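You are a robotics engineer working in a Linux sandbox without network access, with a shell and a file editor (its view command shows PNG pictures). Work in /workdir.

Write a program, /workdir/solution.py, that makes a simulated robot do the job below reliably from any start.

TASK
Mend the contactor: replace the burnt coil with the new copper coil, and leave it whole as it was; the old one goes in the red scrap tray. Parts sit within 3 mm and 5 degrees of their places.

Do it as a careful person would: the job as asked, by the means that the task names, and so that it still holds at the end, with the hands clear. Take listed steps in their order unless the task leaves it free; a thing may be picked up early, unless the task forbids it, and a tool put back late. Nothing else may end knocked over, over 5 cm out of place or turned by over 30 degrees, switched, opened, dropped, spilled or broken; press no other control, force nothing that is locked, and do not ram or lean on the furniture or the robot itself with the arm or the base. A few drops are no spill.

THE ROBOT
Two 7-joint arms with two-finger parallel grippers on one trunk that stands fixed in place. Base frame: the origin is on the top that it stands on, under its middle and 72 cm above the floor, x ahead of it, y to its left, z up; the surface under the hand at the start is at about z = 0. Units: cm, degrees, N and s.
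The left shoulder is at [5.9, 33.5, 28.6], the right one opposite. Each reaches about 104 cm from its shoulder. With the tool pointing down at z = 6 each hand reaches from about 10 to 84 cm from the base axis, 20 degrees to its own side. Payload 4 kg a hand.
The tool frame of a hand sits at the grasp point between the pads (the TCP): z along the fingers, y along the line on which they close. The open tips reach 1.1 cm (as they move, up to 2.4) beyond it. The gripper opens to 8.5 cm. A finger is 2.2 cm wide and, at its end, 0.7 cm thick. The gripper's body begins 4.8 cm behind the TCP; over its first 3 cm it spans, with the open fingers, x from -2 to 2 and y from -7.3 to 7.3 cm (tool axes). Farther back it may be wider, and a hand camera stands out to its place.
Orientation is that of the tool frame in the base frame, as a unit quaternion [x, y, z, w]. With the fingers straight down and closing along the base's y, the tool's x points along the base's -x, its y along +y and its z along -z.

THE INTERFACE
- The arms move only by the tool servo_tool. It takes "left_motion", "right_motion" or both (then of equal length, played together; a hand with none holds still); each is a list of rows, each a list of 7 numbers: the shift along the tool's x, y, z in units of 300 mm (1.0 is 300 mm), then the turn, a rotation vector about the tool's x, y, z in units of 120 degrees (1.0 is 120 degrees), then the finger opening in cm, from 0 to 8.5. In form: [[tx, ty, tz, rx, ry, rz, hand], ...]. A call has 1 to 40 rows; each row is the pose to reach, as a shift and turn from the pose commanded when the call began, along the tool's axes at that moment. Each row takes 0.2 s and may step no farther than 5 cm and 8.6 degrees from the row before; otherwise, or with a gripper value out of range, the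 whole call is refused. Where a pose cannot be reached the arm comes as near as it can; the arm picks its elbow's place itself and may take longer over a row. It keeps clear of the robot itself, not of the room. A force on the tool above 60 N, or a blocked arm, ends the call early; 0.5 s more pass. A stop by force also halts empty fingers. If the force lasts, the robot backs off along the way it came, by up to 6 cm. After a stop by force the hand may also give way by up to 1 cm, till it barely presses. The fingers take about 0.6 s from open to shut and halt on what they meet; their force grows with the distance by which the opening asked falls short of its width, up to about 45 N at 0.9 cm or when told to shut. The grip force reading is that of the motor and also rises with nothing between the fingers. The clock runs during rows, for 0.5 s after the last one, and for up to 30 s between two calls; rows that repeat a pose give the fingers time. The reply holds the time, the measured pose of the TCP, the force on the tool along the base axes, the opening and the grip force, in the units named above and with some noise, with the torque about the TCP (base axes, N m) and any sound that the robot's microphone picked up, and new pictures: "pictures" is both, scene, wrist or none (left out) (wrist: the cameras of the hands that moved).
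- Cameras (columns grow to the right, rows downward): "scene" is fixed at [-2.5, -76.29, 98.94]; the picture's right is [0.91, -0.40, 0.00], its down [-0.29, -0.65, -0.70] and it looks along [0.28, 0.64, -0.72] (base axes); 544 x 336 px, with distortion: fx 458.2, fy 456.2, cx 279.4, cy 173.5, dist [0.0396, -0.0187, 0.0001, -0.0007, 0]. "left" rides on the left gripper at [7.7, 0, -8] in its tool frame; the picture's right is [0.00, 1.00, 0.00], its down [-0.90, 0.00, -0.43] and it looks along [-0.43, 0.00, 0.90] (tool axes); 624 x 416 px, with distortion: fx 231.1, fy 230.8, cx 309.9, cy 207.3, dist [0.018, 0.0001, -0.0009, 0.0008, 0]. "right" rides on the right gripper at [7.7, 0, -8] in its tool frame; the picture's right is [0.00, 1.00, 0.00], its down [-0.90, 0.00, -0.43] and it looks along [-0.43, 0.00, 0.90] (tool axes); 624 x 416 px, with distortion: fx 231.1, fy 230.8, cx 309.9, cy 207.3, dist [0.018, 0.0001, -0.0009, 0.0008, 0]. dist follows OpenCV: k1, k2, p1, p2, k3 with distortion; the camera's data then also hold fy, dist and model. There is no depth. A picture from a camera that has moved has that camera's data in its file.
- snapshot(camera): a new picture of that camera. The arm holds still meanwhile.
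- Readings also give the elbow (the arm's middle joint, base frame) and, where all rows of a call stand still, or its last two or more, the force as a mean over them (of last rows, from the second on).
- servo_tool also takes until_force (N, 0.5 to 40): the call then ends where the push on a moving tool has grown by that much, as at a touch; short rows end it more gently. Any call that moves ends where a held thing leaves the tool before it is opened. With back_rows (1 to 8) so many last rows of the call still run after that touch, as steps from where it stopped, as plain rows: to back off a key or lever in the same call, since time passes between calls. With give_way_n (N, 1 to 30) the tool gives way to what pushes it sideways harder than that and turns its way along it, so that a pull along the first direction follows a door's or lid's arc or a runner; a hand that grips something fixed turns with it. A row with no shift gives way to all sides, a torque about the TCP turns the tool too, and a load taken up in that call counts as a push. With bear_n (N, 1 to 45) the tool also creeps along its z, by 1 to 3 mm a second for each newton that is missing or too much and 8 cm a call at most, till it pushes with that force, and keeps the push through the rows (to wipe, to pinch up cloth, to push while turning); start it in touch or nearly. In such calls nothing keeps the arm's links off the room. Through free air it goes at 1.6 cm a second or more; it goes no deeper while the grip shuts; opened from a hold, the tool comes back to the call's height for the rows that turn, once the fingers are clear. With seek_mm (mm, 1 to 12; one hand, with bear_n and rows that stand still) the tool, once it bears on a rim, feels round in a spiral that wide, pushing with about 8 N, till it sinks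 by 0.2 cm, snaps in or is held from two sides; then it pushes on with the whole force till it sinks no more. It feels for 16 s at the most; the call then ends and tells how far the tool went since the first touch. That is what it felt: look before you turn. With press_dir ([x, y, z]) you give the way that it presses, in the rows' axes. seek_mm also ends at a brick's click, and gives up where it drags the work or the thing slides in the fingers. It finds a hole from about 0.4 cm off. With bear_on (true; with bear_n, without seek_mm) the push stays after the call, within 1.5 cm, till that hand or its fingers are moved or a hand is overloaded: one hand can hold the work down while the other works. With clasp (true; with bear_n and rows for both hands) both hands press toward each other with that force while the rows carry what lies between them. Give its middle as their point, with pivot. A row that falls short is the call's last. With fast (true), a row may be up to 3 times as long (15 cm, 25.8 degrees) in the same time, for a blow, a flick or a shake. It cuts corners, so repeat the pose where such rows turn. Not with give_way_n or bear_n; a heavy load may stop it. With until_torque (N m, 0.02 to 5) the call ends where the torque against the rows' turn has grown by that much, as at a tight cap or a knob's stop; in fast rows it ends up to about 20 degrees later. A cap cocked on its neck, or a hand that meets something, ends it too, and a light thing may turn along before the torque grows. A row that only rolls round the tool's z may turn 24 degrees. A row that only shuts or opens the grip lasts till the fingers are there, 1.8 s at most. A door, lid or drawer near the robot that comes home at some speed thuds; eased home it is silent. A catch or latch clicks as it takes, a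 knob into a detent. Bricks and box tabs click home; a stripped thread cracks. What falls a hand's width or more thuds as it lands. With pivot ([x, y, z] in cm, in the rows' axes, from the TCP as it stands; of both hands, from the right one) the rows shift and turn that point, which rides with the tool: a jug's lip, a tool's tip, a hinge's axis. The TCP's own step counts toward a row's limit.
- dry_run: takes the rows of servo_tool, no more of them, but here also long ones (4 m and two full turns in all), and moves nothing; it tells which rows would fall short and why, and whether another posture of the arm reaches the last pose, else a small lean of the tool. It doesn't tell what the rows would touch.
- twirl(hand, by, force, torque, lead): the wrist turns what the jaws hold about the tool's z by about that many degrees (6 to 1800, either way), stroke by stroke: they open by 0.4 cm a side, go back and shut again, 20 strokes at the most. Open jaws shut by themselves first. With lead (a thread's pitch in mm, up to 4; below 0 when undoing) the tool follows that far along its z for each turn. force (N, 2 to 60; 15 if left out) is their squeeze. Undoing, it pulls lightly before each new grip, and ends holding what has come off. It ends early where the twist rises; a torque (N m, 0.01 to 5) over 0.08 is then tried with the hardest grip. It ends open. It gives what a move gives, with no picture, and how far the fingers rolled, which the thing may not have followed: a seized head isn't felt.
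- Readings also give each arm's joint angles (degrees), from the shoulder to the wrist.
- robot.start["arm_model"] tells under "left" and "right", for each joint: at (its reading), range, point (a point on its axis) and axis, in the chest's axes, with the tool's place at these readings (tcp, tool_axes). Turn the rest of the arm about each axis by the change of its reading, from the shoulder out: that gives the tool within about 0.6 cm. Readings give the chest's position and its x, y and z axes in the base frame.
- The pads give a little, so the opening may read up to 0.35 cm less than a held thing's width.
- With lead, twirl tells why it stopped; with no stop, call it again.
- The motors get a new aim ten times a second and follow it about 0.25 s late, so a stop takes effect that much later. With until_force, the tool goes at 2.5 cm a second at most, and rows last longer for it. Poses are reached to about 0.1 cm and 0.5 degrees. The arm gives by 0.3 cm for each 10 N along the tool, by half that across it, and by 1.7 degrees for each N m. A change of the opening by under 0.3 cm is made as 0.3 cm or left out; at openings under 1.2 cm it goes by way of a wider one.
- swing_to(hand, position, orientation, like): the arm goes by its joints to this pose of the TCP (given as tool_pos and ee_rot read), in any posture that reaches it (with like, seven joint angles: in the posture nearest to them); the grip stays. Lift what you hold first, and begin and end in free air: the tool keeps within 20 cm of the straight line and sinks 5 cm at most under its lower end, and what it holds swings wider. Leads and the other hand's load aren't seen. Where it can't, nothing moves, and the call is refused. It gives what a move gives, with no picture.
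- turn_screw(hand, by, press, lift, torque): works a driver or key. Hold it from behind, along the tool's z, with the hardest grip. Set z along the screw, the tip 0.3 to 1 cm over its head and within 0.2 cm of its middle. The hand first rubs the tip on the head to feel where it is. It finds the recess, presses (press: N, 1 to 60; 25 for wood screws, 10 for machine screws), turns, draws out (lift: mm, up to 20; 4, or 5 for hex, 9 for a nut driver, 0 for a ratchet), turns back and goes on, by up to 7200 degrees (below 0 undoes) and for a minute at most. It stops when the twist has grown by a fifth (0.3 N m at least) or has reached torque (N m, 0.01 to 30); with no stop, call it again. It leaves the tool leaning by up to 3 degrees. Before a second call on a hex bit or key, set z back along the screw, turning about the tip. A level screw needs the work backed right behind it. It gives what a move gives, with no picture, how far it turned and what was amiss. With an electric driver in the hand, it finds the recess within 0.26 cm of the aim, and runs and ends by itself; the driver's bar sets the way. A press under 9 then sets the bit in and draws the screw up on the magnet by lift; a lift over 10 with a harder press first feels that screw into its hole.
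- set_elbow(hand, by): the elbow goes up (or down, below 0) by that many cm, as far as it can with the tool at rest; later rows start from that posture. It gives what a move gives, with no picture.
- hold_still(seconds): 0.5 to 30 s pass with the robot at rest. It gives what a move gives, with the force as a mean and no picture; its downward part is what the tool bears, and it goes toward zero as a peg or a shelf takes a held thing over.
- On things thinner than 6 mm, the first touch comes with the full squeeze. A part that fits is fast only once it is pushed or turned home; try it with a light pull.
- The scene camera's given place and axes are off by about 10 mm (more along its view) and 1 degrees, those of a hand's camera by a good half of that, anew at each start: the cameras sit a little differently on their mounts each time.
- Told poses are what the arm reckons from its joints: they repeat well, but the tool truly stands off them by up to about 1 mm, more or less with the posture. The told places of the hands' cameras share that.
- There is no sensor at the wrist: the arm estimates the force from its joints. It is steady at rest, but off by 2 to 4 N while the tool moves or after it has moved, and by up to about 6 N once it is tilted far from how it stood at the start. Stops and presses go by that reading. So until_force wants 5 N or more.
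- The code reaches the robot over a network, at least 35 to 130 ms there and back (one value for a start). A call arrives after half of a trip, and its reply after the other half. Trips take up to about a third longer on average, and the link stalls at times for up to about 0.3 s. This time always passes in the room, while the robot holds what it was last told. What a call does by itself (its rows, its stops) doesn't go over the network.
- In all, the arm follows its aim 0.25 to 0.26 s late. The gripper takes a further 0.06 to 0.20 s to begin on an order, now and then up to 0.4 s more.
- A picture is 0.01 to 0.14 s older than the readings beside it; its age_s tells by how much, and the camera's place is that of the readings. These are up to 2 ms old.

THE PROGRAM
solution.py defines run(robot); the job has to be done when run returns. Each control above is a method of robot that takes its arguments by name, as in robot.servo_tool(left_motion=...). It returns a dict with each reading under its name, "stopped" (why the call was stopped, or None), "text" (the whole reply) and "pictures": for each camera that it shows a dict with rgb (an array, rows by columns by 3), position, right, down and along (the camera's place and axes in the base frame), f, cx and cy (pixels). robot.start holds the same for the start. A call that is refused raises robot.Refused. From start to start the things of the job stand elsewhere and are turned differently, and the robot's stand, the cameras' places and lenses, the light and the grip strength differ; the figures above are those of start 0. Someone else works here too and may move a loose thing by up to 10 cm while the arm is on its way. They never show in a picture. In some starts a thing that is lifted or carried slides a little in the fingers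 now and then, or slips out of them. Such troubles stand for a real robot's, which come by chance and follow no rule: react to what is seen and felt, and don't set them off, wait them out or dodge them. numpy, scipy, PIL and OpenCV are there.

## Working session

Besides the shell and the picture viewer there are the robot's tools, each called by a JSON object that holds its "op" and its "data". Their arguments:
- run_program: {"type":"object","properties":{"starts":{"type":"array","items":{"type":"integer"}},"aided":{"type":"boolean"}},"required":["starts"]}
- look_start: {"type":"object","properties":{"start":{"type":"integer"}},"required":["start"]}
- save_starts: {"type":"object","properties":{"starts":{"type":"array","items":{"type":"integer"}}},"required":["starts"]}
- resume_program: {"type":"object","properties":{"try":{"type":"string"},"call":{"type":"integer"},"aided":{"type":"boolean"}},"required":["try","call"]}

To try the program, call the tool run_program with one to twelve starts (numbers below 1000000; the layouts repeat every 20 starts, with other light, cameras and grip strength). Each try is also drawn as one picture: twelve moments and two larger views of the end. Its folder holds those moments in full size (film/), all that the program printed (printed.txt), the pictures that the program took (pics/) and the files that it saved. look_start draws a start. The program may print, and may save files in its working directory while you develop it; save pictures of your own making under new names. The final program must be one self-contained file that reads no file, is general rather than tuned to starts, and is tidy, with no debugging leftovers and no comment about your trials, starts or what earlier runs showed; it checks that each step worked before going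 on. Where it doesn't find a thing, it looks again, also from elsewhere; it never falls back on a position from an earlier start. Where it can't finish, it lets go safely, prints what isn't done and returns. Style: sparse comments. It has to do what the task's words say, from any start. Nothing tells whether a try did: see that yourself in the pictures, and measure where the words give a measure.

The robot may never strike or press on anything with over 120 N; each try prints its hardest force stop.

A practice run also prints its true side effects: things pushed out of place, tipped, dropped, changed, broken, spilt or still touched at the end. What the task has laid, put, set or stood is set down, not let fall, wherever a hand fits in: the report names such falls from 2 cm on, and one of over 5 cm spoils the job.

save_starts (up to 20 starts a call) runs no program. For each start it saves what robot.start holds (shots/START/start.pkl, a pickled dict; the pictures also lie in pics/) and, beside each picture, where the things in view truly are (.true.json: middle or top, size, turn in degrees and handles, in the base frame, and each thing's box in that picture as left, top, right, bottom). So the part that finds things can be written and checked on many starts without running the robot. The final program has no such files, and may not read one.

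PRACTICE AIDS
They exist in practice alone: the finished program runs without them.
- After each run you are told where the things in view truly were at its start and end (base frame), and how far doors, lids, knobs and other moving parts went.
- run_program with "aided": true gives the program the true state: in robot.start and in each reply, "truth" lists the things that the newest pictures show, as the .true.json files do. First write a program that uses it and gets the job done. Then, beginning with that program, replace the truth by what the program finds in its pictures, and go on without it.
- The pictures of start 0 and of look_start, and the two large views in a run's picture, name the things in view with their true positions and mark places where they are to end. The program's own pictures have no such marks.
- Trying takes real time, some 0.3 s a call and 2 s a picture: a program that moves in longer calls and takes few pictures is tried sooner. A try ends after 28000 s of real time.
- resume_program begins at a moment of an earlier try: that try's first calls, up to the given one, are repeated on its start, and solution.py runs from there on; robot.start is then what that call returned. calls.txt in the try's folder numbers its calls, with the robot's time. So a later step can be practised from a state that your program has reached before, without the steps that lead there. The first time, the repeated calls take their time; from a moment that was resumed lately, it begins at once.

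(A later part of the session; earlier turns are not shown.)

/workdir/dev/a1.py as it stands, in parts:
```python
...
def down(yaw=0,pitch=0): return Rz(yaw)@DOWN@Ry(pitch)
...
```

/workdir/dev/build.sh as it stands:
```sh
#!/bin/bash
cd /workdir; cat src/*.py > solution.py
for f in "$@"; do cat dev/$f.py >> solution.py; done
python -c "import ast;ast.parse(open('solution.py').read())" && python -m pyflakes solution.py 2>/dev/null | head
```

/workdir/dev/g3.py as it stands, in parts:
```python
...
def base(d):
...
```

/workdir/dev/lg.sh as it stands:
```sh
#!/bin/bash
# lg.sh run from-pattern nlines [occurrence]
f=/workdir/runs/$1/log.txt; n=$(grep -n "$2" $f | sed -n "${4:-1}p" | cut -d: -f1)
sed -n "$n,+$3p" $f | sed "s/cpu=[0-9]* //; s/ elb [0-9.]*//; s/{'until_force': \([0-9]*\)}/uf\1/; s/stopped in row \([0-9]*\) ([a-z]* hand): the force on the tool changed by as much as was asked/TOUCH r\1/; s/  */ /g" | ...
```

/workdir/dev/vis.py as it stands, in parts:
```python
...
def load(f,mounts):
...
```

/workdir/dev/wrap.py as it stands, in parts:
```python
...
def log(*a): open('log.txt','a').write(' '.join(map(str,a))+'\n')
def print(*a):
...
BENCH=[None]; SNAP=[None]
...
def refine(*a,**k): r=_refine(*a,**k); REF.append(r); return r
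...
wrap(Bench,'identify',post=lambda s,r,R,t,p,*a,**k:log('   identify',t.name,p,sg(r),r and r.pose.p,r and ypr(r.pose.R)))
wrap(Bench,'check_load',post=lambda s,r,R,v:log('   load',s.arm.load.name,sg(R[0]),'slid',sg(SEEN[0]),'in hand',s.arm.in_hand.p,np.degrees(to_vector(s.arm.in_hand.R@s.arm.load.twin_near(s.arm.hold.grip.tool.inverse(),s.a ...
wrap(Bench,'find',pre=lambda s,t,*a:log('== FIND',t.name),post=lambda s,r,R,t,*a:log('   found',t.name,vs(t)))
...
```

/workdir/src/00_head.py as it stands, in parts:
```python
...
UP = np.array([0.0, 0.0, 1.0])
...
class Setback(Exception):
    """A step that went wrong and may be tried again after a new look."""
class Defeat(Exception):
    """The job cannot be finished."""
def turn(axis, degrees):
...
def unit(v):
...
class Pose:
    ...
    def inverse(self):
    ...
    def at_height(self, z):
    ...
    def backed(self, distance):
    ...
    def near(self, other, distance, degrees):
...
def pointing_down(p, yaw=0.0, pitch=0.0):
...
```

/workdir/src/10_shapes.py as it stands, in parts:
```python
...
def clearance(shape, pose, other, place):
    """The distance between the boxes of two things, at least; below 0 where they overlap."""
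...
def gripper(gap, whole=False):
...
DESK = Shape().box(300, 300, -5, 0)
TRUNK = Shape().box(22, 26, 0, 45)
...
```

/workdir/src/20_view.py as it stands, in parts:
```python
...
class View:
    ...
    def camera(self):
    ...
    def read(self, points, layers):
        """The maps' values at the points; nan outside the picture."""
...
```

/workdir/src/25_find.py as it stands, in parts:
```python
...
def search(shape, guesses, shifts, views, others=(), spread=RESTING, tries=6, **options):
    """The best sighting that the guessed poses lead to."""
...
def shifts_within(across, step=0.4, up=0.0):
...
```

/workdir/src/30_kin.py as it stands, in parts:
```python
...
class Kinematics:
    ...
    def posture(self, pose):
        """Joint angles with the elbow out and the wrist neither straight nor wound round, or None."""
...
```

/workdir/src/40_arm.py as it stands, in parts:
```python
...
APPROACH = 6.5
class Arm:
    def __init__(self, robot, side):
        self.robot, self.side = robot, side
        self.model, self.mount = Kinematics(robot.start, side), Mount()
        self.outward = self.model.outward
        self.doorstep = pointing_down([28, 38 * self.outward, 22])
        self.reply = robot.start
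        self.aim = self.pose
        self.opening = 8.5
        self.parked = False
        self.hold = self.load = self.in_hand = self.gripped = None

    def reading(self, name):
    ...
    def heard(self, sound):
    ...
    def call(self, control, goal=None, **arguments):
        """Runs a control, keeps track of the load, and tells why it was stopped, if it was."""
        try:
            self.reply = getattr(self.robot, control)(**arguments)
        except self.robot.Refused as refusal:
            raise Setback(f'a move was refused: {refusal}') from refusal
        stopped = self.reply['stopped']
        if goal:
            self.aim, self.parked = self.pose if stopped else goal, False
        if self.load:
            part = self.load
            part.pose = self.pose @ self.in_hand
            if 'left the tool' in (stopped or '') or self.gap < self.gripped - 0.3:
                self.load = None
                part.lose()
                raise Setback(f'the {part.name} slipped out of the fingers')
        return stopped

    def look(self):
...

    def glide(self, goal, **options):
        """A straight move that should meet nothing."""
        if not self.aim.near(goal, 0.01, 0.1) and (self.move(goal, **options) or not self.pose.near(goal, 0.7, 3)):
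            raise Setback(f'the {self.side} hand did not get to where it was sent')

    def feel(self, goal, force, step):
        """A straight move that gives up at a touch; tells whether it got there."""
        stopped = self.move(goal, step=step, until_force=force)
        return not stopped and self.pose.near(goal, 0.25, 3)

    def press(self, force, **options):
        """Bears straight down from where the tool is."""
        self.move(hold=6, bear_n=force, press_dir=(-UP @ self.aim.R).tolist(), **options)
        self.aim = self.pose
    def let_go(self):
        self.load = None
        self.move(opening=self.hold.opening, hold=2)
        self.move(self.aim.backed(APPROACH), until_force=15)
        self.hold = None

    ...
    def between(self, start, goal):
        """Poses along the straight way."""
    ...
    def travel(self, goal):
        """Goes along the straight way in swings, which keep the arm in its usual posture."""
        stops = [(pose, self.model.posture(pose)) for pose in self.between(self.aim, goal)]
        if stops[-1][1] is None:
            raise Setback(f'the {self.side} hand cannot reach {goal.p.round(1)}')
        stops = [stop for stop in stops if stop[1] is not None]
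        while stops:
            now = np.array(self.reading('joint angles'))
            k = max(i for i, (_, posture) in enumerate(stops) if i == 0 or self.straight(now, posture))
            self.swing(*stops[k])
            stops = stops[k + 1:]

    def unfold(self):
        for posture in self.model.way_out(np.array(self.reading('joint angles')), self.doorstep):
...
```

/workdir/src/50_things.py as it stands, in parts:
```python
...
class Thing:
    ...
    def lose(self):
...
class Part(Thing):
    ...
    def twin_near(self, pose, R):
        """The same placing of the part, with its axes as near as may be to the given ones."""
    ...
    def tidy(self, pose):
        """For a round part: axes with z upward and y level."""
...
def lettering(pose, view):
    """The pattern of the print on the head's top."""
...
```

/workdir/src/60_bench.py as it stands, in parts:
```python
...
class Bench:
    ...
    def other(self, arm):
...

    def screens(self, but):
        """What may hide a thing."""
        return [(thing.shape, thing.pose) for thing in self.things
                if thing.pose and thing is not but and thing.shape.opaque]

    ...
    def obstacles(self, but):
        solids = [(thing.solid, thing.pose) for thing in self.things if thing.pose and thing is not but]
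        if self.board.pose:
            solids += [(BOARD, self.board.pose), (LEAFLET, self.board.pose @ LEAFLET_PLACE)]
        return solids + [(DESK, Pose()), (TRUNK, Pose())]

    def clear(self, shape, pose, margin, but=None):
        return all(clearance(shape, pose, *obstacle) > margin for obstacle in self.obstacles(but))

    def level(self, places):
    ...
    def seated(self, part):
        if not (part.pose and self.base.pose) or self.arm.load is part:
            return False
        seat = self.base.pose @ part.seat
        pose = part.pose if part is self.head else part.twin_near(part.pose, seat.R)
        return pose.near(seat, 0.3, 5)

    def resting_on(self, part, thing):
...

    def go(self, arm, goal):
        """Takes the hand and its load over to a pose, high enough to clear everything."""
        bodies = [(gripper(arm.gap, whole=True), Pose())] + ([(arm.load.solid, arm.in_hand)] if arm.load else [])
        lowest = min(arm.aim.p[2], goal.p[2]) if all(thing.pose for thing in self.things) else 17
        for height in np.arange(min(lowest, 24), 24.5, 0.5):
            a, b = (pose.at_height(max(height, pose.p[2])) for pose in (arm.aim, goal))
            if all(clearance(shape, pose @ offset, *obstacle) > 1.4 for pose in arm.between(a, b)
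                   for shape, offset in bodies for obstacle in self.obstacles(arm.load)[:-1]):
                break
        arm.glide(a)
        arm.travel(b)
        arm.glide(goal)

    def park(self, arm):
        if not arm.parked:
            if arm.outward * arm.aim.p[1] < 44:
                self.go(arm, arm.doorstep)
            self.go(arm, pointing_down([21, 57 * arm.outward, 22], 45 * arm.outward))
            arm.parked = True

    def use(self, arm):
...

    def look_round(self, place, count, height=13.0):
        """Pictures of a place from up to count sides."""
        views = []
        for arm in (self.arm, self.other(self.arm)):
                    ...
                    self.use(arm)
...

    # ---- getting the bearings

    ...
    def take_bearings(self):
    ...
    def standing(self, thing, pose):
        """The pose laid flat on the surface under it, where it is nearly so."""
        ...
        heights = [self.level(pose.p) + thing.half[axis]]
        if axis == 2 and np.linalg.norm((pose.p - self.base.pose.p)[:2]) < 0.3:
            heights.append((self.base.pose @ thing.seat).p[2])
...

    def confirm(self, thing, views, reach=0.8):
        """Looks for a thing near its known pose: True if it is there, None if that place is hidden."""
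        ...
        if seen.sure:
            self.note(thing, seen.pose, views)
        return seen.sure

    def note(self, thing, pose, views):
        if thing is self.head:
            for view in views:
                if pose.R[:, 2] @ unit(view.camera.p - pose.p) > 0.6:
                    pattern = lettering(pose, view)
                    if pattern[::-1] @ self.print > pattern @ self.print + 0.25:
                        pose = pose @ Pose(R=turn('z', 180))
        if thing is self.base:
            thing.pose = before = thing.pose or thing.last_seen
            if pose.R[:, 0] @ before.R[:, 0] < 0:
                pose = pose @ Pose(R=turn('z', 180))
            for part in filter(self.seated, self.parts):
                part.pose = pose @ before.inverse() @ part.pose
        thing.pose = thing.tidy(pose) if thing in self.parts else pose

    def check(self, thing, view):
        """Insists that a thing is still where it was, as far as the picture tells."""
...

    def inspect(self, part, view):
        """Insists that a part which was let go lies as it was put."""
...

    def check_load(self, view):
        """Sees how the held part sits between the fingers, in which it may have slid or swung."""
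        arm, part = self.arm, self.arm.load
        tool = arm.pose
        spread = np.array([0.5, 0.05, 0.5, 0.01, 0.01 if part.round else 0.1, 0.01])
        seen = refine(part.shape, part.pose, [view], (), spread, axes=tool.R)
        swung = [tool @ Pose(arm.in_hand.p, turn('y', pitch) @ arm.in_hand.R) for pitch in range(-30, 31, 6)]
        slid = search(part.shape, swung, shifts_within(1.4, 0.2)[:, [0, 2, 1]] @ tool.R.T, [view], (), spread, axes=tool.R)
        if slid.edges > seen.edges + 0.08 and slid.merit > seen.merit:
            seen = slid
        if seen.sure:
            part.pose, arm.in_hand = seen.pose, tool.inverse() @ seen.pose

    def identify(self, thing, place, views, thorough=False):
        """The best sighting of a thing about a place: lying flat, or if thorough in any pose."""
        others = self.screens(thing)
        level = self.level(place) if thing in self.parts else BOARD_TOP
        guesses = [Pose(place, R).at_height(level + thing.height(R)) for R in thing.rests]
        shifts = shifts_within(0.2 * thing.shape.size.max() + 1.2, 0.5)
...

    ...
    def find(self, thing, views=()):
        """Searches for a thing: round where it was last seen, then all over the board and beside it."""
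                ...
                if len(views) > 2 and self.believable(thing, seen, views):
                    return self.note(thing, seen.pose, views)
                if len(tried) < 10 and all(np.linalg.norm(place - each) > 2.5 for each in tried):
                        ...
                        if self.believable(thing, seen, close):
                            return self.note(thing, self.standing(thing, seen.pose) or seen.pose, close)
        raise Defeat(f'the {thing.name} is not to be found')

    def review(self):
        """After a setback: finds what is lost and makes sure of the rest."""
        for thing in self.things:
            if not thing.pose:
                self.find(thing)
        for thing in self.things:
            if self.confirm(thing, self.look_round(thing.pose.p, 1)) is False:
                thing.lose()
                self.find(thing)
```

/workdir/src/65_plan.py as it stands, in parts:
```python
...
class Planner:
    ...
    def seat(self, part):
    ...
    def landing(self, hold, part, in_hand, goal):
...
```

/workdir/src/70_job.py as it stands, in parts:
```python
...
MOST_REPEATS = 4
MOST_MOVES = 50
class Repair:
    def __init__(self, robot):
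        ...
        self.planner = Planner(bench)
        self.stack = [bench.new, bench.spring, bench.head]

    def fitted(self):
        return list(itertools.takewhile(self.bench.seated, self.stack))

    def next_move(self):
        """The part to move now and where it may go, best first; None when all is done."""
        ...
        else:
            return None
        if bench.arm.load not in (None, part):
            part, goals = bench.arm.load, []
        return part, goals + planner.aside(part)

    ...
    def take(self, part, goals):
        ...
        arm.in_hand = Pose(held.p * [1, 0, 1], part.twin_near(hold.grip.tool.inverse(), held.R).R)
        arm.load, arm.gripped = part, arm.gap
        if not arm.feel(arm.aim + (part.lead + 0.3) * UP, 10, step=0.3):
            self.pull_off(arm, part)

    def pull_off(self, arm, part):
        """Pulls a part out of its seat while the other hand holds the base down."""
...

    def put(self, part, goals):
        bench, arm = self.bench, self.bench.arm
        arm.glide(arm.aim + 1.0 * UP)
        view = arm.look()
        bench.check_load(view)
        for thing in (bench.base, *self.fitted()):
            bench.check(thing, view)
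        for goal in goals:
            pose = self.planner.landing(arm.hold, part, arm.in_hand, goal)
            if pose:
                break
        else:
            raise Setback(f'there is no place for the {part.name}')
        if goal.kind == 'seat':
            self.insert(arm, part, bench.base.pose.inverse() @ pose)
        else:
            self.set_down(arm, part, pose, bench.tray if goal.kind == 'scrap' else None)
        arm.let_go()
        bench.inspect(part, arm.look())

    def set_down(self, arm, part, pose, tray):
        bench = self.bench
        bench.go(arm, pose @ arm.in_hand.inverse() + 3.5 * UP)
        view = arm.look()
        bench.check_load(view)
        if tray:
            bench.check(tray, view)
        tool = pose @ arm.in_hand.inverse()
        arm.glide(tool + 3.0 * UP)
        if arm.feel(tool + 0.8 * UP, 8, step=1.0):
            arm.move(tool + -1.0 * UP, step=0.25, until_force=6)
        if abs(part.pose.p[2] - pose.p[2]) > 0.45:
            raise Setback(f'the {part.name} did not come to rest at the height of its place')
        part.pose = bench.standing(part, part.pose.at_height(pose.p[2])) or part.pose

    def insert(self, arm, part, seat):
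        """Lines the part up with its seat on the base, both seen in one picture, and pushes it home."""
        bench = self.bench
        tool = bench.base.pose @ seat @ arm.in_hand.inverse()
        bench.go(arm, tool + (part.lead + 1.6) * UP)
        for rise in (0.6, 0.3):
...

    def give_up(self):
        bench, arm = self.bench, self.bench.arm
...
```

```bash
cd /workdir && n=$(grep -n '== PUT head seat' runs/016_start60/log.txt | sed -n 2p | cut -d: -f1); sed -n "$n,\$p" runs/016_start60/log.txt | sed "s/cpu=[0-9]* //; s/ elb [0-9.]*//; s/{'until_force': \([0-9]*\)}/uf\1/; s/stopped in row \([0-9]*\) ([a-z]* hand): the force on the tool changed by as much as was asked/TOUCH r\1/; s/  */ /g" | cut -c1-330 | head -70
```

```text
== PUT head seat
t=482 l servo p [35.75 13.54 8.34] ypr [-0.5 -0. -0.2] err [-0.04 -0.02 0.11] F [-3.4, 0.8, 3.5] gap 5.6 
 TRUTH contactor head [35.8, 13.5, 4.3] -91.0 0
 LOOK 56 left
 load head e0.31 c0.66 L1271 slid e0.37 c0.74 L1253 in hand [-0.05 0. 1.33] [0. 0. 0.] [35.8 13.53 7.01] ypr [-0.5 -0. -0.2] d [0. 0.03 2.71]
 confirm contactor base True e0.60 c0.70 L750 [35.3 -0.01 0.9 ] ypr [-0. 0.1 0.1] d [ 0. -0.01 -2.4 ]
 confirm new coil True e0.72 c0.86 L513 [35.31 0.01 4.99] ypr [179.6 -0.1 -0.1] d [-0.09 0.01 -0.01]
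 confirm spring True e0.54 c0.92 L141 [35.43 -0.16 7.17] ypr [-0. 0.1 0.1] d [ 0.03 -0.16 -0.03]
t=485 l servo p [35.78 13.56 14.77] ypr [-0.5 -0. -0.1] err [-0.01 0. 0.04] F [-0.6, -0.1, -4.0] gap 5.6 
 TRUTH contactor head [35.9, 13.5, 10.7] -91.0 0
t=487 l swing p [35.37 0.65 14.65] ypr [ 0.2 -0. 1.9] err [ 0.1 0.57 -0.08] F [-0.4, 14.1, -0.5] gap 5.6 
 TRUTH new copper coil [34.9, -3.0, 5.1] 92.0 3
 TRUTH return spring [34.9, -3.2, 7.3] -83.0 4
 TRUTH contactor head [35.5, 0.8, 10.6] -90.0 3
 TRUTH contactor base [34.9, -2.9, 3.3] -89.0 0
t=488 l servo p [35.37 0.87 13.84] ypr [-0. -0.5 2.1] err [0.1 0.79 1.65] F [-4.3, 27.0, 37.0] gap 5.6 
 TRUTH new copper coil [34.9, -3.0, 5.0] 92.0 0
 TRUTH return spring [34.9, -3.1, 7.2] -84.0 2
 TRUTH contactor head [35.5, 1.0, 10.0] -90.0 1
 TRUTH contactor base [34.9, -3.0, 3.3] -89.0 0
!!!! Setback: the left hand did not get to where it was sent.
t=490 l hold_ p [35.38 0.86 13.84] ypr [-0. -0.5 2.1] err F [-4.1, 26.8, 36.9] gap 5.6 
 TRUTH new copper coil [34.9, -3.0, 5.0] 91.0 0
 TRUTH return spring [34.9, -3.2, 7.2] -85.0 2
t=492 l servo uf15 p [35.35 0.92 16.83] ypr [ 0.1 -0.5 2.1] err [-0.03 0.06 -0.01] F [-0.8, 0.5, -4.3] gap 5.6 
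 TRUTH new copper coil [34.9, -3.0, 5.0] 92.0 0
 TRUTH return spring [34.9, -3.1, 7.2] -84.0 0
 TRUTH contactor head [35.5, 1.0, 13.0] -90.0 1
== REVIEW
t=494 l swing p [35.4 -0.09 15.3 ] ypr [ 0.2 -0.3 -0.5] err [ 0.1 -0.08 0.9 ] F [-0.1, 4.5, 15.2] gap 5.6 
 TRUTH return spring [34.9, -3.1, 7.2] -85.0 0
 TRUTH contactor head [35.5, -0.2, 11.5] -90.0 2
t=495 l servo p [35.48 -0.28 13.6 ] ypr [ 0.2 -0.6 -2.6] err [ 0.18 -0.27 1.7 ] F [-0.1, 5.5, 30.4] gap 6.04 
 TRUTH new copper coil [34.9, -3.0, 5.0] 91.0 0
 TRUTH return spring [34.9, -3.2, 7.3] -86.0 7
 TRUTH contactor head [35.6, -0.9, 10.7] -90.0 16
!!!! Setback: the left hand did not get to where it was sent.
t=497 l hold_ p [35.45 -0.64 13.51] ypr [ 0.2 -0.5 -3.3] err F [-0.1, -1.7, 26.8] gap 6.04 
 TRUTH return spring [34.9, -3.4, 7.5] -86.0 20
 TRUTH contactor head [35.5, -1.3, 10.6] -90.0 17
t=500 l servo uf15 p [35.46 -0.64 16.51] ypr [ 0.1 -0.5 -3. ] err [0.01 0. 0. ] F [-1.1, 0.0, -2.9] gap 6.08 
 TRUTH new copper coil [34.9, -2.9, 5.0] 91.0 0
 TRUTH return spring [34.8, -2.9, 7.5] -43.0 82
 TRUTH contactor head [35.5, -1.2, 13.6] -90.0 17
== REVIEW
t=501 l swing p [35.31 0.03 14.36] ypr [ 0.1 -0.3 -0. ] err [ 0.01 0.04 -0.04] F [-2.8, 0.4, -2.1] gap 6.08 
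 TRUTH return spring [34.8, -2.9, 7.5] -44.0 80
 TRUTH contactor head [35.4, -0.4, 11.5] -90.0 14
t=502 l servo p [35.31 -0.24 12.12] ypr [ 0.1 -0.3 -0.9] err [ 0.01 -0.23 0.22] F [-0.7, -2.6, 2.3] gap 6.08 
 TRUTH return spring [34.9, -2.7, 7.5] -42.0 75
 TRUTH contactor head [35.4, -0.7, 9.2] -90.0 15
 LOOK 57 left
 confirm contactor base False e0.33 c0.40 L746 [35.3 -0.01 0.9 ] ypr [-0. 0.1 0.1] d [ 0.4 2.99 -2.4 ]
== FIND contactor base
t=504 l servo p [35.29 -0.02 17.02] ypr [ 0.1 -0.1 -0. ] err [-0.01 -0.01 0.02] F [-0.5, -0.3, -5.0] gap 6.08 
 TRUTH contactor head [35.3, -0.5, 14.1] -90.0 14
t=505 l swing p [35.27 -0.02 18.99] ypr [0.1 0. 0. ] err [-0.03 -0.01 -0.01] F [0.3, 0.2, -4.5] gap 6.08 
 TRUTH contactor head [35.3, -0.5, 16.1] -90.0 14
 TRUTH contactor head [35.3, -0.4, 16.1] -90.0 14
 LOOK 58 left
t=509 l swing p [35.31 -0.01 19.04] ypr [59.9 -0.1 -0.2] err [0.01 0. 0.04] F [-1.2, 0.1, -4.0] gap 6.08 
 TRUTH contactor head [35.7, -0.2, 16.1] -30.0 14
 TRUTH return spring [34.9, -2.9, 7.5] -26.0 81
 LOOK 59 left
 identify contactor base [32.98 -1.51 1.9 ] e0.77 c0.46 L1466 [34.84 -2.91 0.9 ] [1.4 0. 0. ]
 identify contactor base [35.38 4.1 1.9 ] e0.34 c0.25 L1062 [36.05 0.88 0.9 ] [91.3 -0. -0. ]
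 identify contactor base [36.99 -6.3 1.9 ] e0.77 c0.46 L1466 [34.83 -2.91 0.9 ] [1.4 0. 0. ]
 identify contactor base [27.38 0.89 1.9 ] e0.28 c0.25 L2311 [29.35 -3. 0.9 ] [0.1 0. 0. ]
 identify contactor base [28.99 -6.31 1.9 ] e0.22 c0.32 L1813 [32.63 -2.9 0.9 ] [ 4.7 -0. 0. ]
 identify contactor base [11.37 36.09 1. ] e0.04 c0.29 L270 [ 7.56 41.06 0.9 ] [64.9 0. 0. ]
```

```bash
cd /workdir && W=260 dev/lg.sh 016_start60 "seek_mm" 12 1 | grep -v TRUTH; echo ......; W=260 dev/lg.sh 016_start60 "== PUT head seat" 42 1 | grep -v "swing" | tail -28
```

```text
t=276 l servo {'bear_n': 8, 'seek_mm': 4} p [35.31 0.09 7.38] ypr [ 0.2 -0.6 -0.1] err [-0.05 0.16 -2.12] F [1.2, -5.8, 4.6] gap 4.35 ['the left tool went since the first touch: [-0.03, 0.11, -0.01]']
t=277 l servo p [35.3 0.1 7.38] ypr [ 0.2 -0.6 -0.2] err [-0.01 0.01 0. ] F [1.2, -5.9, 5.1] gap 4.35 
t=279 l servo p [35.29 0.09 7.38] ypr [ 0.2 -0.6 -0.2] err [-0.02 0. 0. ] F [-0.5, -1.0, -0.5] gap 6.16 
t=283 l servo uf15 p [35.27 0.46 13.5 ] ypr [ 0.2 -0.2 0.1] err [ 0.03 0.36 -0.38] F [-0.5, -0.2, -0.9] gap 6.16 
 LOOK 30 left
 confirm new coil True e0.85 c0.81 L588 [35.27 0.1 4.99] ypr [-179.8 -0.1 -0.1] d [-0.03 -0. -0.01]
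 inspect new coil e0.86 c0.81 L591 [35.26 0.1 5.03] [-179.8 0.3 -0.2]
== TAKE spring seat
 hold left 2.72 True 4.5200000000000005 [-0. -0. 0.]
t=286 l swing p [34.71 12.14 10.56] ypr [ 0.1 0. -0.1] err [-0.01 0.02 0.01] F [0.0, -1.0, 1.2] gap 6.16 
t=287 l servo p [34.7 12.11 10.55] ypr [0.1 0.1 0. ] err [-0.02 -0.01 0. ] F [0.0, -1.2, 1.2] gap 4.56 
 LOOK 31 left
......
 LOOK 40 left
 load head e0.68 c0.73 L1278 slid e0.70 c0.74 L1278 in hand [-0. 0.01 1.35] [-0.07 0.82 -0.08] [35.25 0. 10.87] ypr [-0.2 0.1 0.3] d [-0.05 0. -0.03]
 confirm contactor base True e0.94 c0.74 L634 [35.29 0.07 0.9 ] ypr [0.1 0.1 0.1] d [-0.01 0.07 -2.4 ]
 confirm new coil None - [35.39 0.11 4.99] ypr [-179. -0.1 -0.1] d [-0.01 0.11 -0.01]
t=357 l servo p [35.27 -0.11 11.2 ] ypr [-0.2 -1. 0.1] err [ 0.04 0.03 -0.01] F [-1.7, 1.9, -1.8] gap 5.6 
 TRUTH contactor head [35.3, -0.1, 9.9] -90.0 1
 LOOK 41 left
 load head e0.70 c0.73 L1268 slid e0.70 c0.73 L1268 in hand [-0.01 -0.03 1.31] [-0.04 0.83 -0.18] [35.31 -0.14 9.89] ypr [-0. -0.2 0.2] d [ 0.01 -0.04 -0.01]
 confirm contactor base True e0.93 c0.74 L673 [35.28 0.05 0.9 ] ypr [0.1 0.1 0.1] d [-0.02 0.05 -2.4 ]
 confirm new coil None - [35.38 0.09 4.99] ypr [-178.9 -0.1 -0.1] d [-0.02 0.09 -0.01]
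t=359 l servo p [35.23 -0.1 10.89] ypr [-0.2 -1.1 0.1] err [ 0.02 0.04 -0.01] F [-0.7, 0.9, -2.1] gap 5.6 
 TRUTH contactor head [35.3, -0.1, 9.5] -90.0 1
t=364 l servo uf40 p [35.27 0.01 9.21] ypr [-0. -1.5 0.3] err [0.06 0.15 1.91] F [-1.0, -0.8, -6.3] gap 5.6 ['heard: snap', "TOUCH r19; the commanded pose now lies on the row's line, as far along as the tool got"]
 TRUTH contactor head [35.3, 0.0, 8.0] -90.0 0
t=365 l servo p [35.26 0.02 9.21] ypr [-0. -1.5 0.3] err [-0.01 0.01 0. ] F [0.0, 1.4, -5.5] gap 5.6 
t=366 l servo p [35.27 -0. 9.25] ypr [-0. -1.5 0.3] err [ 0. -0.01 0.04] F [-0.8, 0.6, -0.1] gap 7.45 
t=370 l servo uf15 p [35.11 0.01 15.75] ypr [-0. -1.5 0.2] err [0.01 0.04 0.04] F [-1.7, 0.4, -1.8] gap 7.45 
 LOOK 42 left
 confirm head True e0.77 c0.95 L874 [35.26 0.04 7.96] ypr [-0.2 0.1 0.1] d [-0.04 0.04 -0.04]
 inspect head e0.82 c0.95 L871 [35.27 0.04 7.92] [-0.1 -0.2 0.1]
== TAKE head aside
 hold left 5.6 True 7.3999999999999995 [-0.2 0.1 0.1]
t=373 l servo p [35.22 0.03 15.81] ypr [0. 0. 0.2] err [-0.05 0.01 0.02] F [-1.0, 0.0, -1.0] gap 7.45 
 LOOK 43 left
 confirm head True e0.84 c0.95 L866 [35.26 0.07 7.96] ypr [-0.1 0.1 0.1] d [-0.04 0.07 -0.04]
t=375 l servo p [35.22 0.03 15.8 ] ypr [0. 0.1 0.2] err [-0.05 -0.03 0.01] F [-0.9, 0.0, -0.9] gap 7.45 
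t=378 l servo uf10 p [35.22 0.06 9.24] ypr [0. 0.1 0.3] err [-0.04 -0.01 -0.05] F [-2.0, 0.8, 0.1] gap 7.45 
 LOOK 44 left
```

```bash
cd /workdir && cat runs/016_start60/calls.txt | head -5; grep -c . runs/016_start60/calls.txt; cat dev/p1.py; ls dev; du -sh runs; df -h /workdir | tail -1
```

```text
1 4.2 s swing_to
2 7.2 s swing_to
3 10.2 s swing_to
4 11.1 s swing_to
5 13.4 s swing_to
285
import sys,pickle,os,time,json,glob
exec(''.join(open('/workdir/src/'+f).read() for f in sorted(os.listdir('/workdir/src'))))
np.set_printoptions(suppress=True,precision=1,linewidth=200)
def ypr(R): return Rotation.from_matrix(R).as_euler('ZYX',degrees=True).round(0)
class Rb: pass
def scene(n):
    rb=Rb(); rb.start=pickle.load(open(f'shots/{n}/start.pkl','rb'))
    T={}
    for f in glob.glob(f'shots/{n}/pics/*.true.json'):
        d=json.load(open(f)); d=d if isinstance(d,list) else d.get('things',d)
        for t in d:
            if 'centre' in t: T[t['name']]=t
    J=Repair(rb); b=J.bench
    c=np.array((T.get('contactor base') or T['contactor head'])['centre']); b.base.pose=Pose(c).at_height(.9); b.board.pose=b.base.pose+[.5,0,0]; b.tray.pose=b.base.pose+[2.5,-25,0]
    for p in (b.head,b.spring,b.old): p.pose=b.base.pose@p.seat
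    t=T['new copper coil']; b.new.pose=Pose(t['centre'],turn('z',t['yaw']+90))
    return J
def play(J,tag=''):
    b=J.bench; out=[]
    for k in range(12):
        t=time.time(); m=J.next_move()
        if not m: break
        part,goals=m; h=J.planner.hold_for(part,goals); b.arm=h.arm; tool=part.pose@h.grip.tool; fh=''
        if part is b.head and b.seated(part):
            f=J.planner.foothold(b.other(h.arm),tool); fh=' FOOT %s %s'%(f.p-b.base.pose.p,ypr(f.R@DOWN)) if f else ' NOFOOT'
        for g in goals:
            P=J.planner.landing(h,part,h.grip.tool.inverse(),g)
            if P: break
        part.pose=part.tidy(P)
        out.append('%s:%s%s y%d p%d>%s %s y%d p%d%s (%.0fs)'%(part.name[:3],h.arm.side[0],'' if h.grip.square else '*',*ypr(tool.R@DOWN)[:2],g.kind[:3],(P.p-b.base.pose.p)[:2] if g.kind!='seat' else '',*ypr((P@h.grip.tool).R@DOWN)[:2],fh,time.time()-t))
    print(tag,b.base.pose.p[:2],' | '.join(out))
if __name__=='__main__':
  for n in sys.argv[1:]:
    try: J=scene(n)
    except KeyError as e: print(n,'no truth',e); continue
    print('new at',J.bench.new.pose.p-J.bench.base.pose.p,end=' '); play(J,n)
a1.py
a2.py
build.sh
c1.py
c2.py
e1.py
e2.py
e3.py
e4.py
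e5.py
g1.py
g2.py
g3.py
g4.py
keep012
kin.py
lg.py
lg.sh
lib0.py
lib2.py
mont.py
mounts.pkl
o1.py
p1.py
p2.py
p3.py
p4.py
p5.py
s1.py
s2.py
t1.py
t_kin.py
vis.py
wrap.py
x1.py
x2.py
1.4G	runs
/dev/vda        252G  2.9G   79G   4% /
```

```bash
cd /workdir && rm -rf src_bak2 && cp -r src src_bak2 && python - <<'EOF'
import re
def sub(f,a,b):
    s=open(f).read(); assert s.count(a)==1,(f,a,s.count(a)); open(f,'w').write(s.replace(a,b))
A='src/40_arm.py'
sub(A,"""        self.parked = False
        self.hold = self.load = self.in_hand = self.gripped = None
""","""        self.parked = self.askew = False
        self.hold = self.load = self.in_hand = None
""")
sub(A,"or self.gap < self.gripped - 0.3:","or self.gap < self.opening + 0.15:")
sub(A,'''    def glide(self, goal, **options):
        """A straight move that should meet nothing."""
        if not self.aim.near(goal, 0.01, 0.1) and (self.move(goal, **options) or not self.pose.near(goal, 0.7, 3)):
            raise Setback(f'the {self.side} hand did not get to where it was sent')

    def feel(self, goal, force, step):
        """A straight move that gives up at a touch; tells whether it got there."""
        stopped = self.move(goal, step=step, until_force=force)
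        return not stopped and self.pose.near(goal, 0.25, 3)
''','''    def glide(self, goal, **options):
        """A straight move that should meet nothing."""
        stopped = not self.aim.near(goal, 0.01, 0.1) and self.move(goal, **options)
        if stopped or not self.pose.near(goal, 0.45, 3):
            raise Setback(f'the {self.side} hand did not get to where it was sent')

    def feel(self, goal, force, step):
        """A straight move that gives up at a touch; tells whether it went all the way."""
        stopped = self.move(goal, step=step, until_force=force)
        if not self.pose.near(goal, 0.2, 2):
            self.aim = self.pose
        return not stopped
''')
sub(A,"""        self.move(self.aim.backed(APPROACH), until_force=15)
""","""        self.feel(self.aim.backed(APPROACH), 15, step=2.0)
""")
sub(A,"""            stops = stops[k + 1:]
""","""            stops = stops[k + 1:]
        self.glide(goal)
""")

B='src/60_bench.py'
sub(B,"""        return pose.near(seat, 0.3, 5)
""","""        return pose.near(seat, 0.5, 5) and abs(pose.p[2] - seat.p[2]) < 0.25
""")
s=open(B).read()
i,j=s.index("    def go(self, arm, goal):"),s.index("    def park(self, arm):")
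s=s[:i]+'''    def roomy(self, arm, pose):
        """Whether the hand is well clear of everything, and its load too, even if that slides down."""
        bodies = [(gripper(arm.gap, whole=True), pose)]
        bodies += [(arm.load.solid, pose @ arm.in_hand + -slide * UP) for slide in (0, 1.8) if arm.load]
        return all(clearance(*body, *obstacle) > 1.4 for body in bodies for obstacle in self.obstacles(arm.load))

    def way(self, arm, goal):
        """The ends of the way from the hand to a goal, raised till it clears everything."""
        lowest = min(arm.aim.p[2], goal.p[2], 24) if self.all_known() else 22 if arm.load else 17
        for height in np.arange(lowest, 24.5, 0.5):
            ends = [pose.at_height(max(height, pose.p[2])) for pose in (arm.aim, goal)]
            if all(self.roomy(arm, pose) for pose in arm.between(*ends)):
                break
        return ends

    def go(self, arm, goal):
        start, end = self.way(arm, goal)
        arm.glide(start)
        arm.travel(end)
        arm.glide(goal)

'''+s[j:]
i,j=s.index("    def look_round("),s.index("    # ---- getting the bearings")
s=s[:i]+'''    def look_round(self, place, count):
        """Pictures of a place from up to count sides."""
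        views = []
        for arm in [self.arm] if self.arm.load else [self.arm, self.other(self.arm)]:
            for yaw, pitch in ((0, 0), (60, 0), (-55, 0), (120, 0), (0, -20), (0, 20), (45, 20), (180, 0)):
                poses = [pointing_down(place, yaw * arm.outward, pitch).backed(distance) for distance in (11, 14, 17, 20)]
                pose = next((each for each in poses if each.p[2] > 19 * bool(arm.load) and self.roomy(arm, each)), None)
                if len(views) < count and pose and arm.model.posture(pose) is not None:
                    self.use(arm)
                    self.go(arm, pose)
                    views.append(arm.look())
        return views

'''+s[j:]
i,j=s.index("    def note(self"),s.index("    def check(self")
s=s[:i]+'''    def note(self, thing, pose):
        if thing is self.base:
            thing.pose = before = thing.pose or thing.last_seen
            if pose.R[:, 0] @ before.R[:, 0] < 0:
                pose = pose @ Pose(R=turn('z', 180))
            for part in filter(self.seated, self.parts):
                part.pose = pose @ before.inverse() @ part.pose
        thing.pose = thing.tidy(pose) if thing in self.parts else pose

    def recognise(self, thing, pose, views):
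        """Takes note of a thing that was lost; the head's lettering tells which way round it lies."""
        pose = self.standing(thing, pose) or pose
        if thing is self.head:
            pose = thing.twin_near(pose, thing.last_seen.R)
            patterns = [lettering(pose, view) for view in views if pose.R[:, 2] @ unit(view.camera.p - pose.p) > 0.6]
            if sum((pattern[::-1] - pattern) @ self.print for pattern in patterns) > 0.2:
                pose = pose @ Pose(R=turn('z', 180))
        self.note(thing, pose)

'''+s[j:]
i,j=s.index("    def check_load(self"),s.index("    def identify(self")
s=s[:i]+'''    def check_load(self, view):
        """Sees how the held part sits between the fingers; tells whether that is as it was."""
        arm, part = self.arm, self.arm.load
        tool, before, askew = arm.pose, arm.in_hand, arm.askew
        seen = refine(part.shape, part.pose, [view], (), np.array([0.5, 0.02, 0.5, 1e-3, 1e-3, 1e-3]), axes=tool.R)
        swung = [tool @ Pose(before.p + slide * UP, turn('y', pitch) @ before.R)
                 for slide in np.arange(0, part.half[2] + 0.1, 1.1) for pitch in range(-30, 31, 6)]
        slid = search(part.shape, swung, shifts_within(1.2, 0.2)[:, [0, 2, 1]] @ tool.R.T, [view], (),
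                      np.array([0.5, 0.05, 0.5, 0.01, 0.1, 0.01]), axes=tool.R)
        if slid.edges > seen.edges + 0.1 and slid.merit > seen.merit:
            seen = slid
        if seen.sure:
            part.pose, arm.in_hand = seen.pose, tool.inverse() @ seen.pose
        meant = part.twin_near(arm.hold.grip.tool.inverse(), arm.in_hand.R)
        arm.askew |= not (seen.sure and arm.in_hand.near(meant, 1.0, 8))
        return arm.askew == askew and arm.in_hand.near(before, 0.6, 5)

'''+s[j:]
i=s.index("    def review(self")
s=s[:i]+'''    def review(self):
        """Finds what is lost and, if the hands are free, makes sure of the rest."""
        for thing in sorted(self.things, key=lambda each: each is not self.base and bool(each.pose)):
            inside = thing in (self.spring, self.old, self.new) and self.seated(thing) and self.seated(self.head)
            if thing.pose and not (inside or self.arm.load):
                if self.confirm(thing, self.look_round(thing.pose.p, 1)) is False:
                    thing.lose()
            if not thing.pose:
                self.find(thing)
'''
open(B,'w').write(s)
sub(B,"self.note(thing, seen.pose, views)\n        return seen.sure","self.note(thing, seen.pose)\n        return seen.sure")
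sub(B,"return self.note(thing, seen.pose, views)","return self.recognise(thing, seen.pose, views)")
sub(B,"return self.note(thing, self.standing(thing, seen.pose) or seen.pose, close)","return self.recognise(thing, seen.pose, close)")
sub(B,"(pose.p - self.base.pose.p)[:2]) < 0.3:","(pose.p - self.base.pose.p)[:2]) < 0.4:")
sub(B,"return solids + [(DESK, Pose()), (TRUNK, Pose())]","return solids + [(DESK, Pose())]")
sub(B,"""        return all(clearance(shape, pose, *obstacle) > margin for obstacle in self.obstacles(but))
""","""        return all(clearance(shape, pose, *obstacle) > margin for obstacle in [*self.obstacles(but), (TRUNK, Pose())])
""")
sub(B,"""    def screens(self, but):""","""    def all_known(self):
        return all(thing.pose for thing in self.things)

    def screens(self, but):""")
sub(B,"""                if len(views) < count and pose and arm.model.posture(pose) is not None:
""","""                if (len(views) < count and pose and arm.model.posture(pose) is not None
                        and self.clear(gripper(arm.gap, whole=True), pose, 1.4, arm.load)):
""")

J='src/70_job.py'
sub(J,"""        self.stack = [bench.new, bench.spring, bench.head]

    def fitted(self):
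        return list(itertools.takewhile(self.bench.seated, self.stack))
""","""        self.stack = [bench.new, bench.spring, bench.head]
        self.latched = False

    def fitted(self):
        return list(itertools.takewhile(self.bench.seated, self.stack if self.latched else self.stack[:2]))
""")
sub(J,"""        if bench.arm.load not in (None, part):
            part, goals = bench.arm.load, []
""","""        if bench.arm.load and (bench.arm.load is not part or bench.arm.askew and part in self.stack):
            part, goals = bench.arm.load, []
""")
sub(J,"""        arm.load, arm.gripped = part, arm.gap
        if not arm.feel(arm.aim + (part.lead + 0.3) * UP, 10, step=0.3):
            self.pull_off(arm, part)
""","""        arm.load, arm.askew = part, False
        self.latched &= part is not bench.head
        self.lift(arm, part)

    def lift(self, arm, part):
        if not arm.feel(arm.aim + (part.lead + 0.3) * UP, 10, step=0.3):
            self.pull_off(arm, part)
""")
s=open(J).read()
i,j=s.index("    def put(self"),s.index("    def give_up(self")
s=s[:i]+'''    def put(self, part, goals):
        """Carries the held part to the first goal that allows it; breaks off where it slides in the fingers."""
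        bench, arm = self.bench, self.bench.arm
        for goal in goals:
            pose = self.planner.landing(arm.hold, part, arm.in_hand, goal)
            if pose:
                break
        else:
            raise Setback(f'there is no place for the {part.name}')
        for move, end in zip((arm.glide, arm.travel), bench.way(arm, pose @ arm.in_hand.inverse())):
            move(end)
            view = arm.look()
            if not bench.check_load(view):
                return
        if goal.kind == 'seat':
            self.insert(arm, part, bench.base.pose.inverse() @ pose, view)
        else:
            if goal.kind == 'scrap':
                pose = self.follow(bench.tray, pose, view)
            self.set_down(arm, part, pose)
        arm.let_go()
        bench.inspect(part, arm.look())

    def follow(self, thing, pose, view):
        """Checks on a thing, and moves a pose along with it."""
        before = thing.pose.p
        self.bench.check(thing, view)
        return pose + (thing.pose.p - before) * [1, 1, 0]

    def set_down(self, arm, part, pose):
        tool = pose @ arm.in_hand.inverse()
        if arm.feel(tool + 0.8 * UP, 8, step=1.0):
            arm.move(tool + -1.5 * UP, step=0.25, until_force=6)
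        part.pose = self.bench.standing(part, part.pose.at_height(pose.p[2])) or part.pose

    def insert(self, arm, part, seat, view):
        """Lines the part up with its seat, both seen in one picture, and pushes it home."""
        bench, clips = self.bench, part is self.bench.head

        def target():
            bench.check(bench.base, view)
            home = bench.base.pose @ seat
            if part is bench.spring:
                bench.check(bench.new, view)
                home.p[:2] = bench.new.pose.p[:2]
            return home

        def is_home():
            low = part.pose.p[2] < home.p[2] + 0.22
            return arm.heard('snap') or low and not (clips and arm.feel(arm.pose + 0.6 * UP, 10, step=0.1))

        if not arm.feel(target() @ arm.in_hand.inverse() + (part.lead + 0.6) * UP, 8, step=1.0):
            raise Setback(f'the {part.name} met something above its seat')
        view = arm.look()
        if not bench.check_load(view):
            raise Setback(f'the {part.name} slid in the fingers')
        home = target()
        tool, force = home @ arm.in_hand.inverse(), 40 if clips else 6
        arm.glide(tool + (part.lead + 0.3) * UP, step=0.5)
        arm.move(tool + -(0.8 + 0.03 * force) * UP, step=0.2, until_force=force)
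        if not is_home():
            arm.move(arm.pose + 0.1 * UP)
            arm.press(45 if clips else 12, seek_mm=4)
            if not is_home():
                raise Setback(f'the {part.name} does not go home')
        part.pose, self.latched = home, clips

    # ---- the whole

    def recover(self):
        """Frees the hand and looks again; a load is set aside to be taken anew, unless something was lost."""
        bench, arm = self.bench, self.bench.arm
        arm.call('hold_still', seconds=1.0)
        if arm.load:
            arm.askew |= bench.all_known()
            self.lift(arm, arm.load)
        elif arm.hold:
            arm.let_go()
        else:
            arm.feel(arm.pose + 2 * UP, 15, step=1.0)
        bench.review()

    def work(self):
        bench, setbacks, troubled = self.bench, collections.Counter(), False
        for _ in range(MOST_MOVES):
            try:
                if not bench.board.pose:
                    bench.take_bearings()
                elif troubled:
                    self.recover()
                troubled = False
                move = self.next_move()
                if not move:
                    bench.review()
                    if not self.next_move():
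                        return
                elif bench.arm.load:
                    self.put(*move)
                else:
                    self.take(*move)
            except Setback as setback:
                print(f'Setback: {setback}.')
                setbacks[str(setback)] += 1
                troubled = True
                if setbacks[str(setback)] > MOST_REPEATS:
                    break
        raise Defeat('trying again did not help')

'''+s[j:]
open(J,'w').write(s)
EOF
grep -n "give_up" -A 20 src/70_job.py | sed -n 1,22p
```

```text
204:    def give_up(self):
205-        bench, arm = self.bench, self.bench.arm
206-        with contextlib.suppress(Setback):
207-            if arm.load and bench.base.pose:
208-                self.put(arm.load, self.planner.aside(arm.load))
209-        with contextlib.suppress(Setback):
210-            if arm.load:
211-                arm.move(arm.aim.at_height(0), step=0.5, until_force=6)
212-        with contextlib.suppress(Setback):
213-            if arm.hold:
214-                arm.let_go()
215-        if not bench.resting_on(bench.old, bench.tray):
216-            print('Not done: the burnt coil is not in the scrap tray.')
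217-        for part in self.stack[len(self.fitted()):]:
218-            print(f'Not done: the {part.name} is not fitted in the mended contactor.')
219-
220-
221-def run(robot):
222-    repair = Repair(robot)
223-    try:
224-        repair.work()
--
```

```bash
cd /workdir && python - <<'EOF'
def sub(f,a,b):
    s=open(f).read(); assert s.count(a)==1,(f,a,s.count(a)); open(f,'w').write(s.replace(a,b))
B='src/60_bench.py'
s=open(B).read()
i,j=s.index("    def note(self"),s.index("    def check(self")
s=s[:i]+'''    def note(self, thing, pose, views):
        """Records a pose; the head's lettering tells which way round it lies, and the base takes its parts along."""
        if thing is self.head and not self.seated(thing):
            pose = thing.twin_near(pose, (thing.pose or thing.last_seen).R)
            patterns = [lettering(pose, view) for view in views if pose.R[:, 2] @ unit(view.camera.p - pose.p) > 0.6]
            if sum((pattern[::-1] - pattern) @ self.print for pattern in patterns) > 0.25:
                pose = pose @ Pose(R=turn('z', 180))
        if thing is self.base:
            thing.pose = before = thing.pose or thing.last_seen
            if pose.R[:, 0] @ before.R[:, 0] < 0:
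                pose = pose @ Pose(R=turn('z', 180))
            for part in filter(self.seated, self.parts):
                part.pose = pose @ before.inverse() @ part.pose
        thing.pose = thing.tidy(pose) if thing in self.parts else pose

'''+s[j:]
open(B,'w').write(s)
sub(B,"self.note(thing, seen.pose)\n        return seen.sure","self.note(thing, seen.pose, views)\n        return seen.sure")
sub(B,"return self.recognise(thing, seen.pose, views)","return self.note(thing, self.standing(thing, seen.pose) or seen.pose, views)")
sub(B,"return self.recognise(thing, seen.pose, close)","return self.note(thing, self.standing(thing, seen.pose) or seen.pose, close)")
EOF
cat >> dev/wrap.py <<'EOF'
_lettering=lettering
def lettering(pose,view):
    r=_lettering(pose,view); p=BENCH[0].print
    if p is not None: log('   letters %.2f flipped %.2f'%(r@p,r[::-1]@p))
    return r
EOF
sed -i "s/'in hand',s.arm.in_hand.p/'ok',r,'askew',s.arm.askew,'in hand',s.arm.in_hand.p/" dev/wrap.py
dev/build.sh wrap; timeout 500 python dev/p1.py 1 7
```

```text
new at [-7.9 13.3  1.6] 1 [35.3  5. ] hea:r y0 p0>asi [ -0.5 -13. ] y0 p0 FOOT [4.  6.2 4.9] [  1.  27. -28.] (1s) | spr:r y0 p0>asi [ 3.5 12. ] y0 p0 (1s) | bur:r y0 p0>scr [  2.5 -25. ] y0 p0 (1s) | new:r y-55 p0>sea  y0 p0 (1s) | spr:r y0 p0>sea  y0 p0 (1s) | hea:r y0 p0>sea  y0 p0 (1s) | hea:r y0 p0>asi [-0.5 13.5] y0 p0 FOOT [4.  6.2 4.9] [  1.  27. -28.] (1s) | hea:r y0 p0>sea  y0 p0 (1s) | hea:r y0 p0>asi [-0.5 13.5] y0 p0 FOOT [4.  6.2 4.9] [  1.  27. -28.] (1s) | hea:r y0 p0>sea  y0 p0 (1s) | hea:r y0 p0>asi [-0.5 13.5] y0 p0 FOOT [4.  6.2 4.9] [  1.  27. -28.] (1s) | hea:r y0 p0>sea  y0 p0 (1s)
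new at [ 0.1 20.9  1.6] 7 [30.3 10. ] hea:r y0 p0>asi [ -0.5 -13. ] y0 p0 FOOT [4.  6.2 4.9] [  1.  27. -28.] (1s) | spr:r y0 p0>asi [-6.5 12. ] y0 p0 (1s) | bur:r y0 p0>scr [  2.5 -25. ] y0 p0 (1s) | new:r y49 p0>sea  y0 p0 (1s) | spr:r y0 p0>sea  y0 p0 (1s) | hea:r y0 p0>sea  y0 p0 (1s) | hea:r y0 p0>asi [ -0.5 -13. ] y0 p0 FOOT [4.  6.2 4.9] [  1.  27. -28.] (1s) | hea:r y0 p0>sea  y0 p0 (1s) | hea:r y0 p0>asi [ -0.5 -13. ] y0 p0 FOOT [4.  6.2 4.9] [  1.  27. -28.] (1s) | hea:r y0 p0>sea  y0 p0 (1s) | hea:r y0 p0>asi [ -0.5 -13. ] y0 p0 FOOT [4.  6.2 4.9] [  1.  27. -28.] (1s) | hea:r y0 p0>sea  y0 p0 (1s)
```

```bash
cd /workdir && sed -i "s/        part.pose=part.tidy(P)/        part.pose=part.tidy(P); J.latched=part is b.head and g.kind=='seat'/" dev/p1.py
cat > dev/sum.sh <<'EOF'
#!/bin/bash
# sum.sh run-prefix : compact story of each try
for d in /workdir/runs/$1*; do
 echo "## $(basename $d) looks=$(grep -c LOOK $d/log.txt) $(grep -o '^t=[0-9]*' $d/log.txt | tail -1) $(grep END $d/log.txt)"
 grep -E '^==|!!!!|seek_mm|Traceback|Error' $d/log.txt | sed -E 's/^t=.*seek_mm.*touch: /SEEK/; s/^t=.*seek_mm.*/SEEK/; s/== //; s/contactor //; s/ coil//; s/TAKE (\S+) \S+/T:\1/; s/PUT (\S+) (\S+)/P:\1>\2/; s/!!!! Done.*/DONE/' | tr '\n' ' ' | cut -c1-${W:-700}; echo
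done
EOF
chmod +x dev/sum.sh
```

```text
(no output)
```

{"op": "run_program", "data": {"starts": [1,60,7,14], "aided": true}}

```text
start 1: the program ran to its end; ended at 344 s after 190 calls; force stops 0; side effects: none; picture: runs/017_start1/film.png
truly, at the start (base frame, cm): new copper coil middle [27.4, 18.3, 2.5], turned -145.0 degrees; contactor head middle [35.3, 5.0, 8.0], turned -90.0 degrees; red scrap tray top [37.8, -20.0, 1.3], turned -90.0 degrees; contactor leaflet middle [62.3, 9.9, 13.3], turned -88.0 degrees; red scrap tray middle [37.8, -20.0, 2.0], turned -90.0 degrees; contactor base middle [35.3, 5.0, 3.3], turned -90.0 degrees; repair kit board middle [35.8, 5.0, 0.5], turned -90.0 degrees
truly, at the end (base frame, cm): contactor head middle [35.3, 5.0, 8.0], turned -90.0 degrees; burnt coil middle [37.8, -20.0, 2.9], turned -90.0 degrees; red scrap tray top [37.8, -20.0, 1.3], turned -90.0 degrees
Done: the new coil is in, the contactor is closed and the burnt coil is in the scrap tray.

start 60: the program ran to its end; ended at 365 s after 203 calls; force stops 0; side effects: none; picture: runs/017_start60/film.png
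truly, at the start (base frame, cm): new copper coil middle [34.7, 23.2, 2.5], turned 24.0 degrees; contactor head middle [35.3, 0.0, 8.0], turned -90.0 degrees; red scrap tray top [37.8, -25.0, 1.3], turned -90.0 degrees; contactor leaflet middle [62.1, -0.6, 13.3], turned -87.0 degrees; red scrap tray middle [37.8, -25.0, 2.0], turned -90.0 degrees; contactor base middle [35.3, 0.0, 3.3], turned -90.0 degrees; repair kit board middle [35.8, 0.0, 0.5], turned -90.0 degrees
truly, at the end (base frame, cm): contactor head middle [35.3, 0.0, 8.0], turned -90.0 degrees; burnt coil middle [37.8, -25.0, 2.9], turned -90.0 degrees; red scrap tray top [37.8, -25.0, 1.3], turned -90.0 degrees; red scrap tray middle [37.8, -25.0, 2.0], turned -90.0 degrees
Done: the new coil is in, the contactor is closed and the burnt coil is in the scrap tray.

start 7: the program ran to its end; ended at 353 s after 189 calls; force stops 0; side effects: none; picture: runs/017_start7/film.png
truly, at the start (base frame, cm): new copper coil middle [30.4, 30.9, 2.5], turned 139.0 degrees; contactor head middle [30.3, 10.0, 8.0], turned -90.0 degrees; red scrap tray top [32.8, -15.0, 1.3], turned -90.0 degrees; contactor leaflet middle [55.9, 0.0, 13.3], turned -90.0 degrees; red scrap tray middle [32.8, -15.0, 2.0], turned -90.0 degrees; contactor base middle [30.3, 10.0, 3.3], turned -90.0 degrees; repair kit board middle [30.8, 10.0, 0.5], turned -90.0 degrees
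truly, at the end (base frame, cm): contactor head middle [30.3, 10.1, 8.0], turned -90.0 degrees; burnt coil middle [32.8, -15.0, 2.9], turned -90.0 degrees; red scrap tray top [32.8, -15.0, 1.3], turned -90.0 degrees
Done: the new coil is in, the contactor is closed and the burnt coil is in the scrap tray.

start 14: the program ran to its end; ended at 347 s after 188 calls; force stops 0; side effects: none; picture: runs/017_start14/film.png
truly, at the start (base frame, cm): new copper coil middle [29.4, 22.1, 2.5], turned -62.0 degrees; contactor head middle [35.3, 10.0, 8.0], turned -90.0 degrees; red scrap tray top [37.8, -15.0, 1.3], turned -90.0 degrees; contactor leaflet middle [61.2, 10.8, 13.3], turned -87.0 degrees; red scrap tray middle [37.8, -15.0, 2.0], turned -90.0 degrees; contactor base middle [35.3, 10.0, 3.3], turned -90.0 degrees; repair kit board middle [35.8, 10.0, 0.5], turned -90.0 degrees
truly, at the end (base frame, cm): contactor head middle [35.3, 10.0, 8.0], turned -90.0 degrees; burnt coil middle [37.9, -15.0, 2.9], turned -90.0 degrees; red scrap tray top [37.8, -15.0, 1.3], turned -90.0 degrees
Done: the new coil is in, the contactor is closed and the burnt coil is in the scrap tray.
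```

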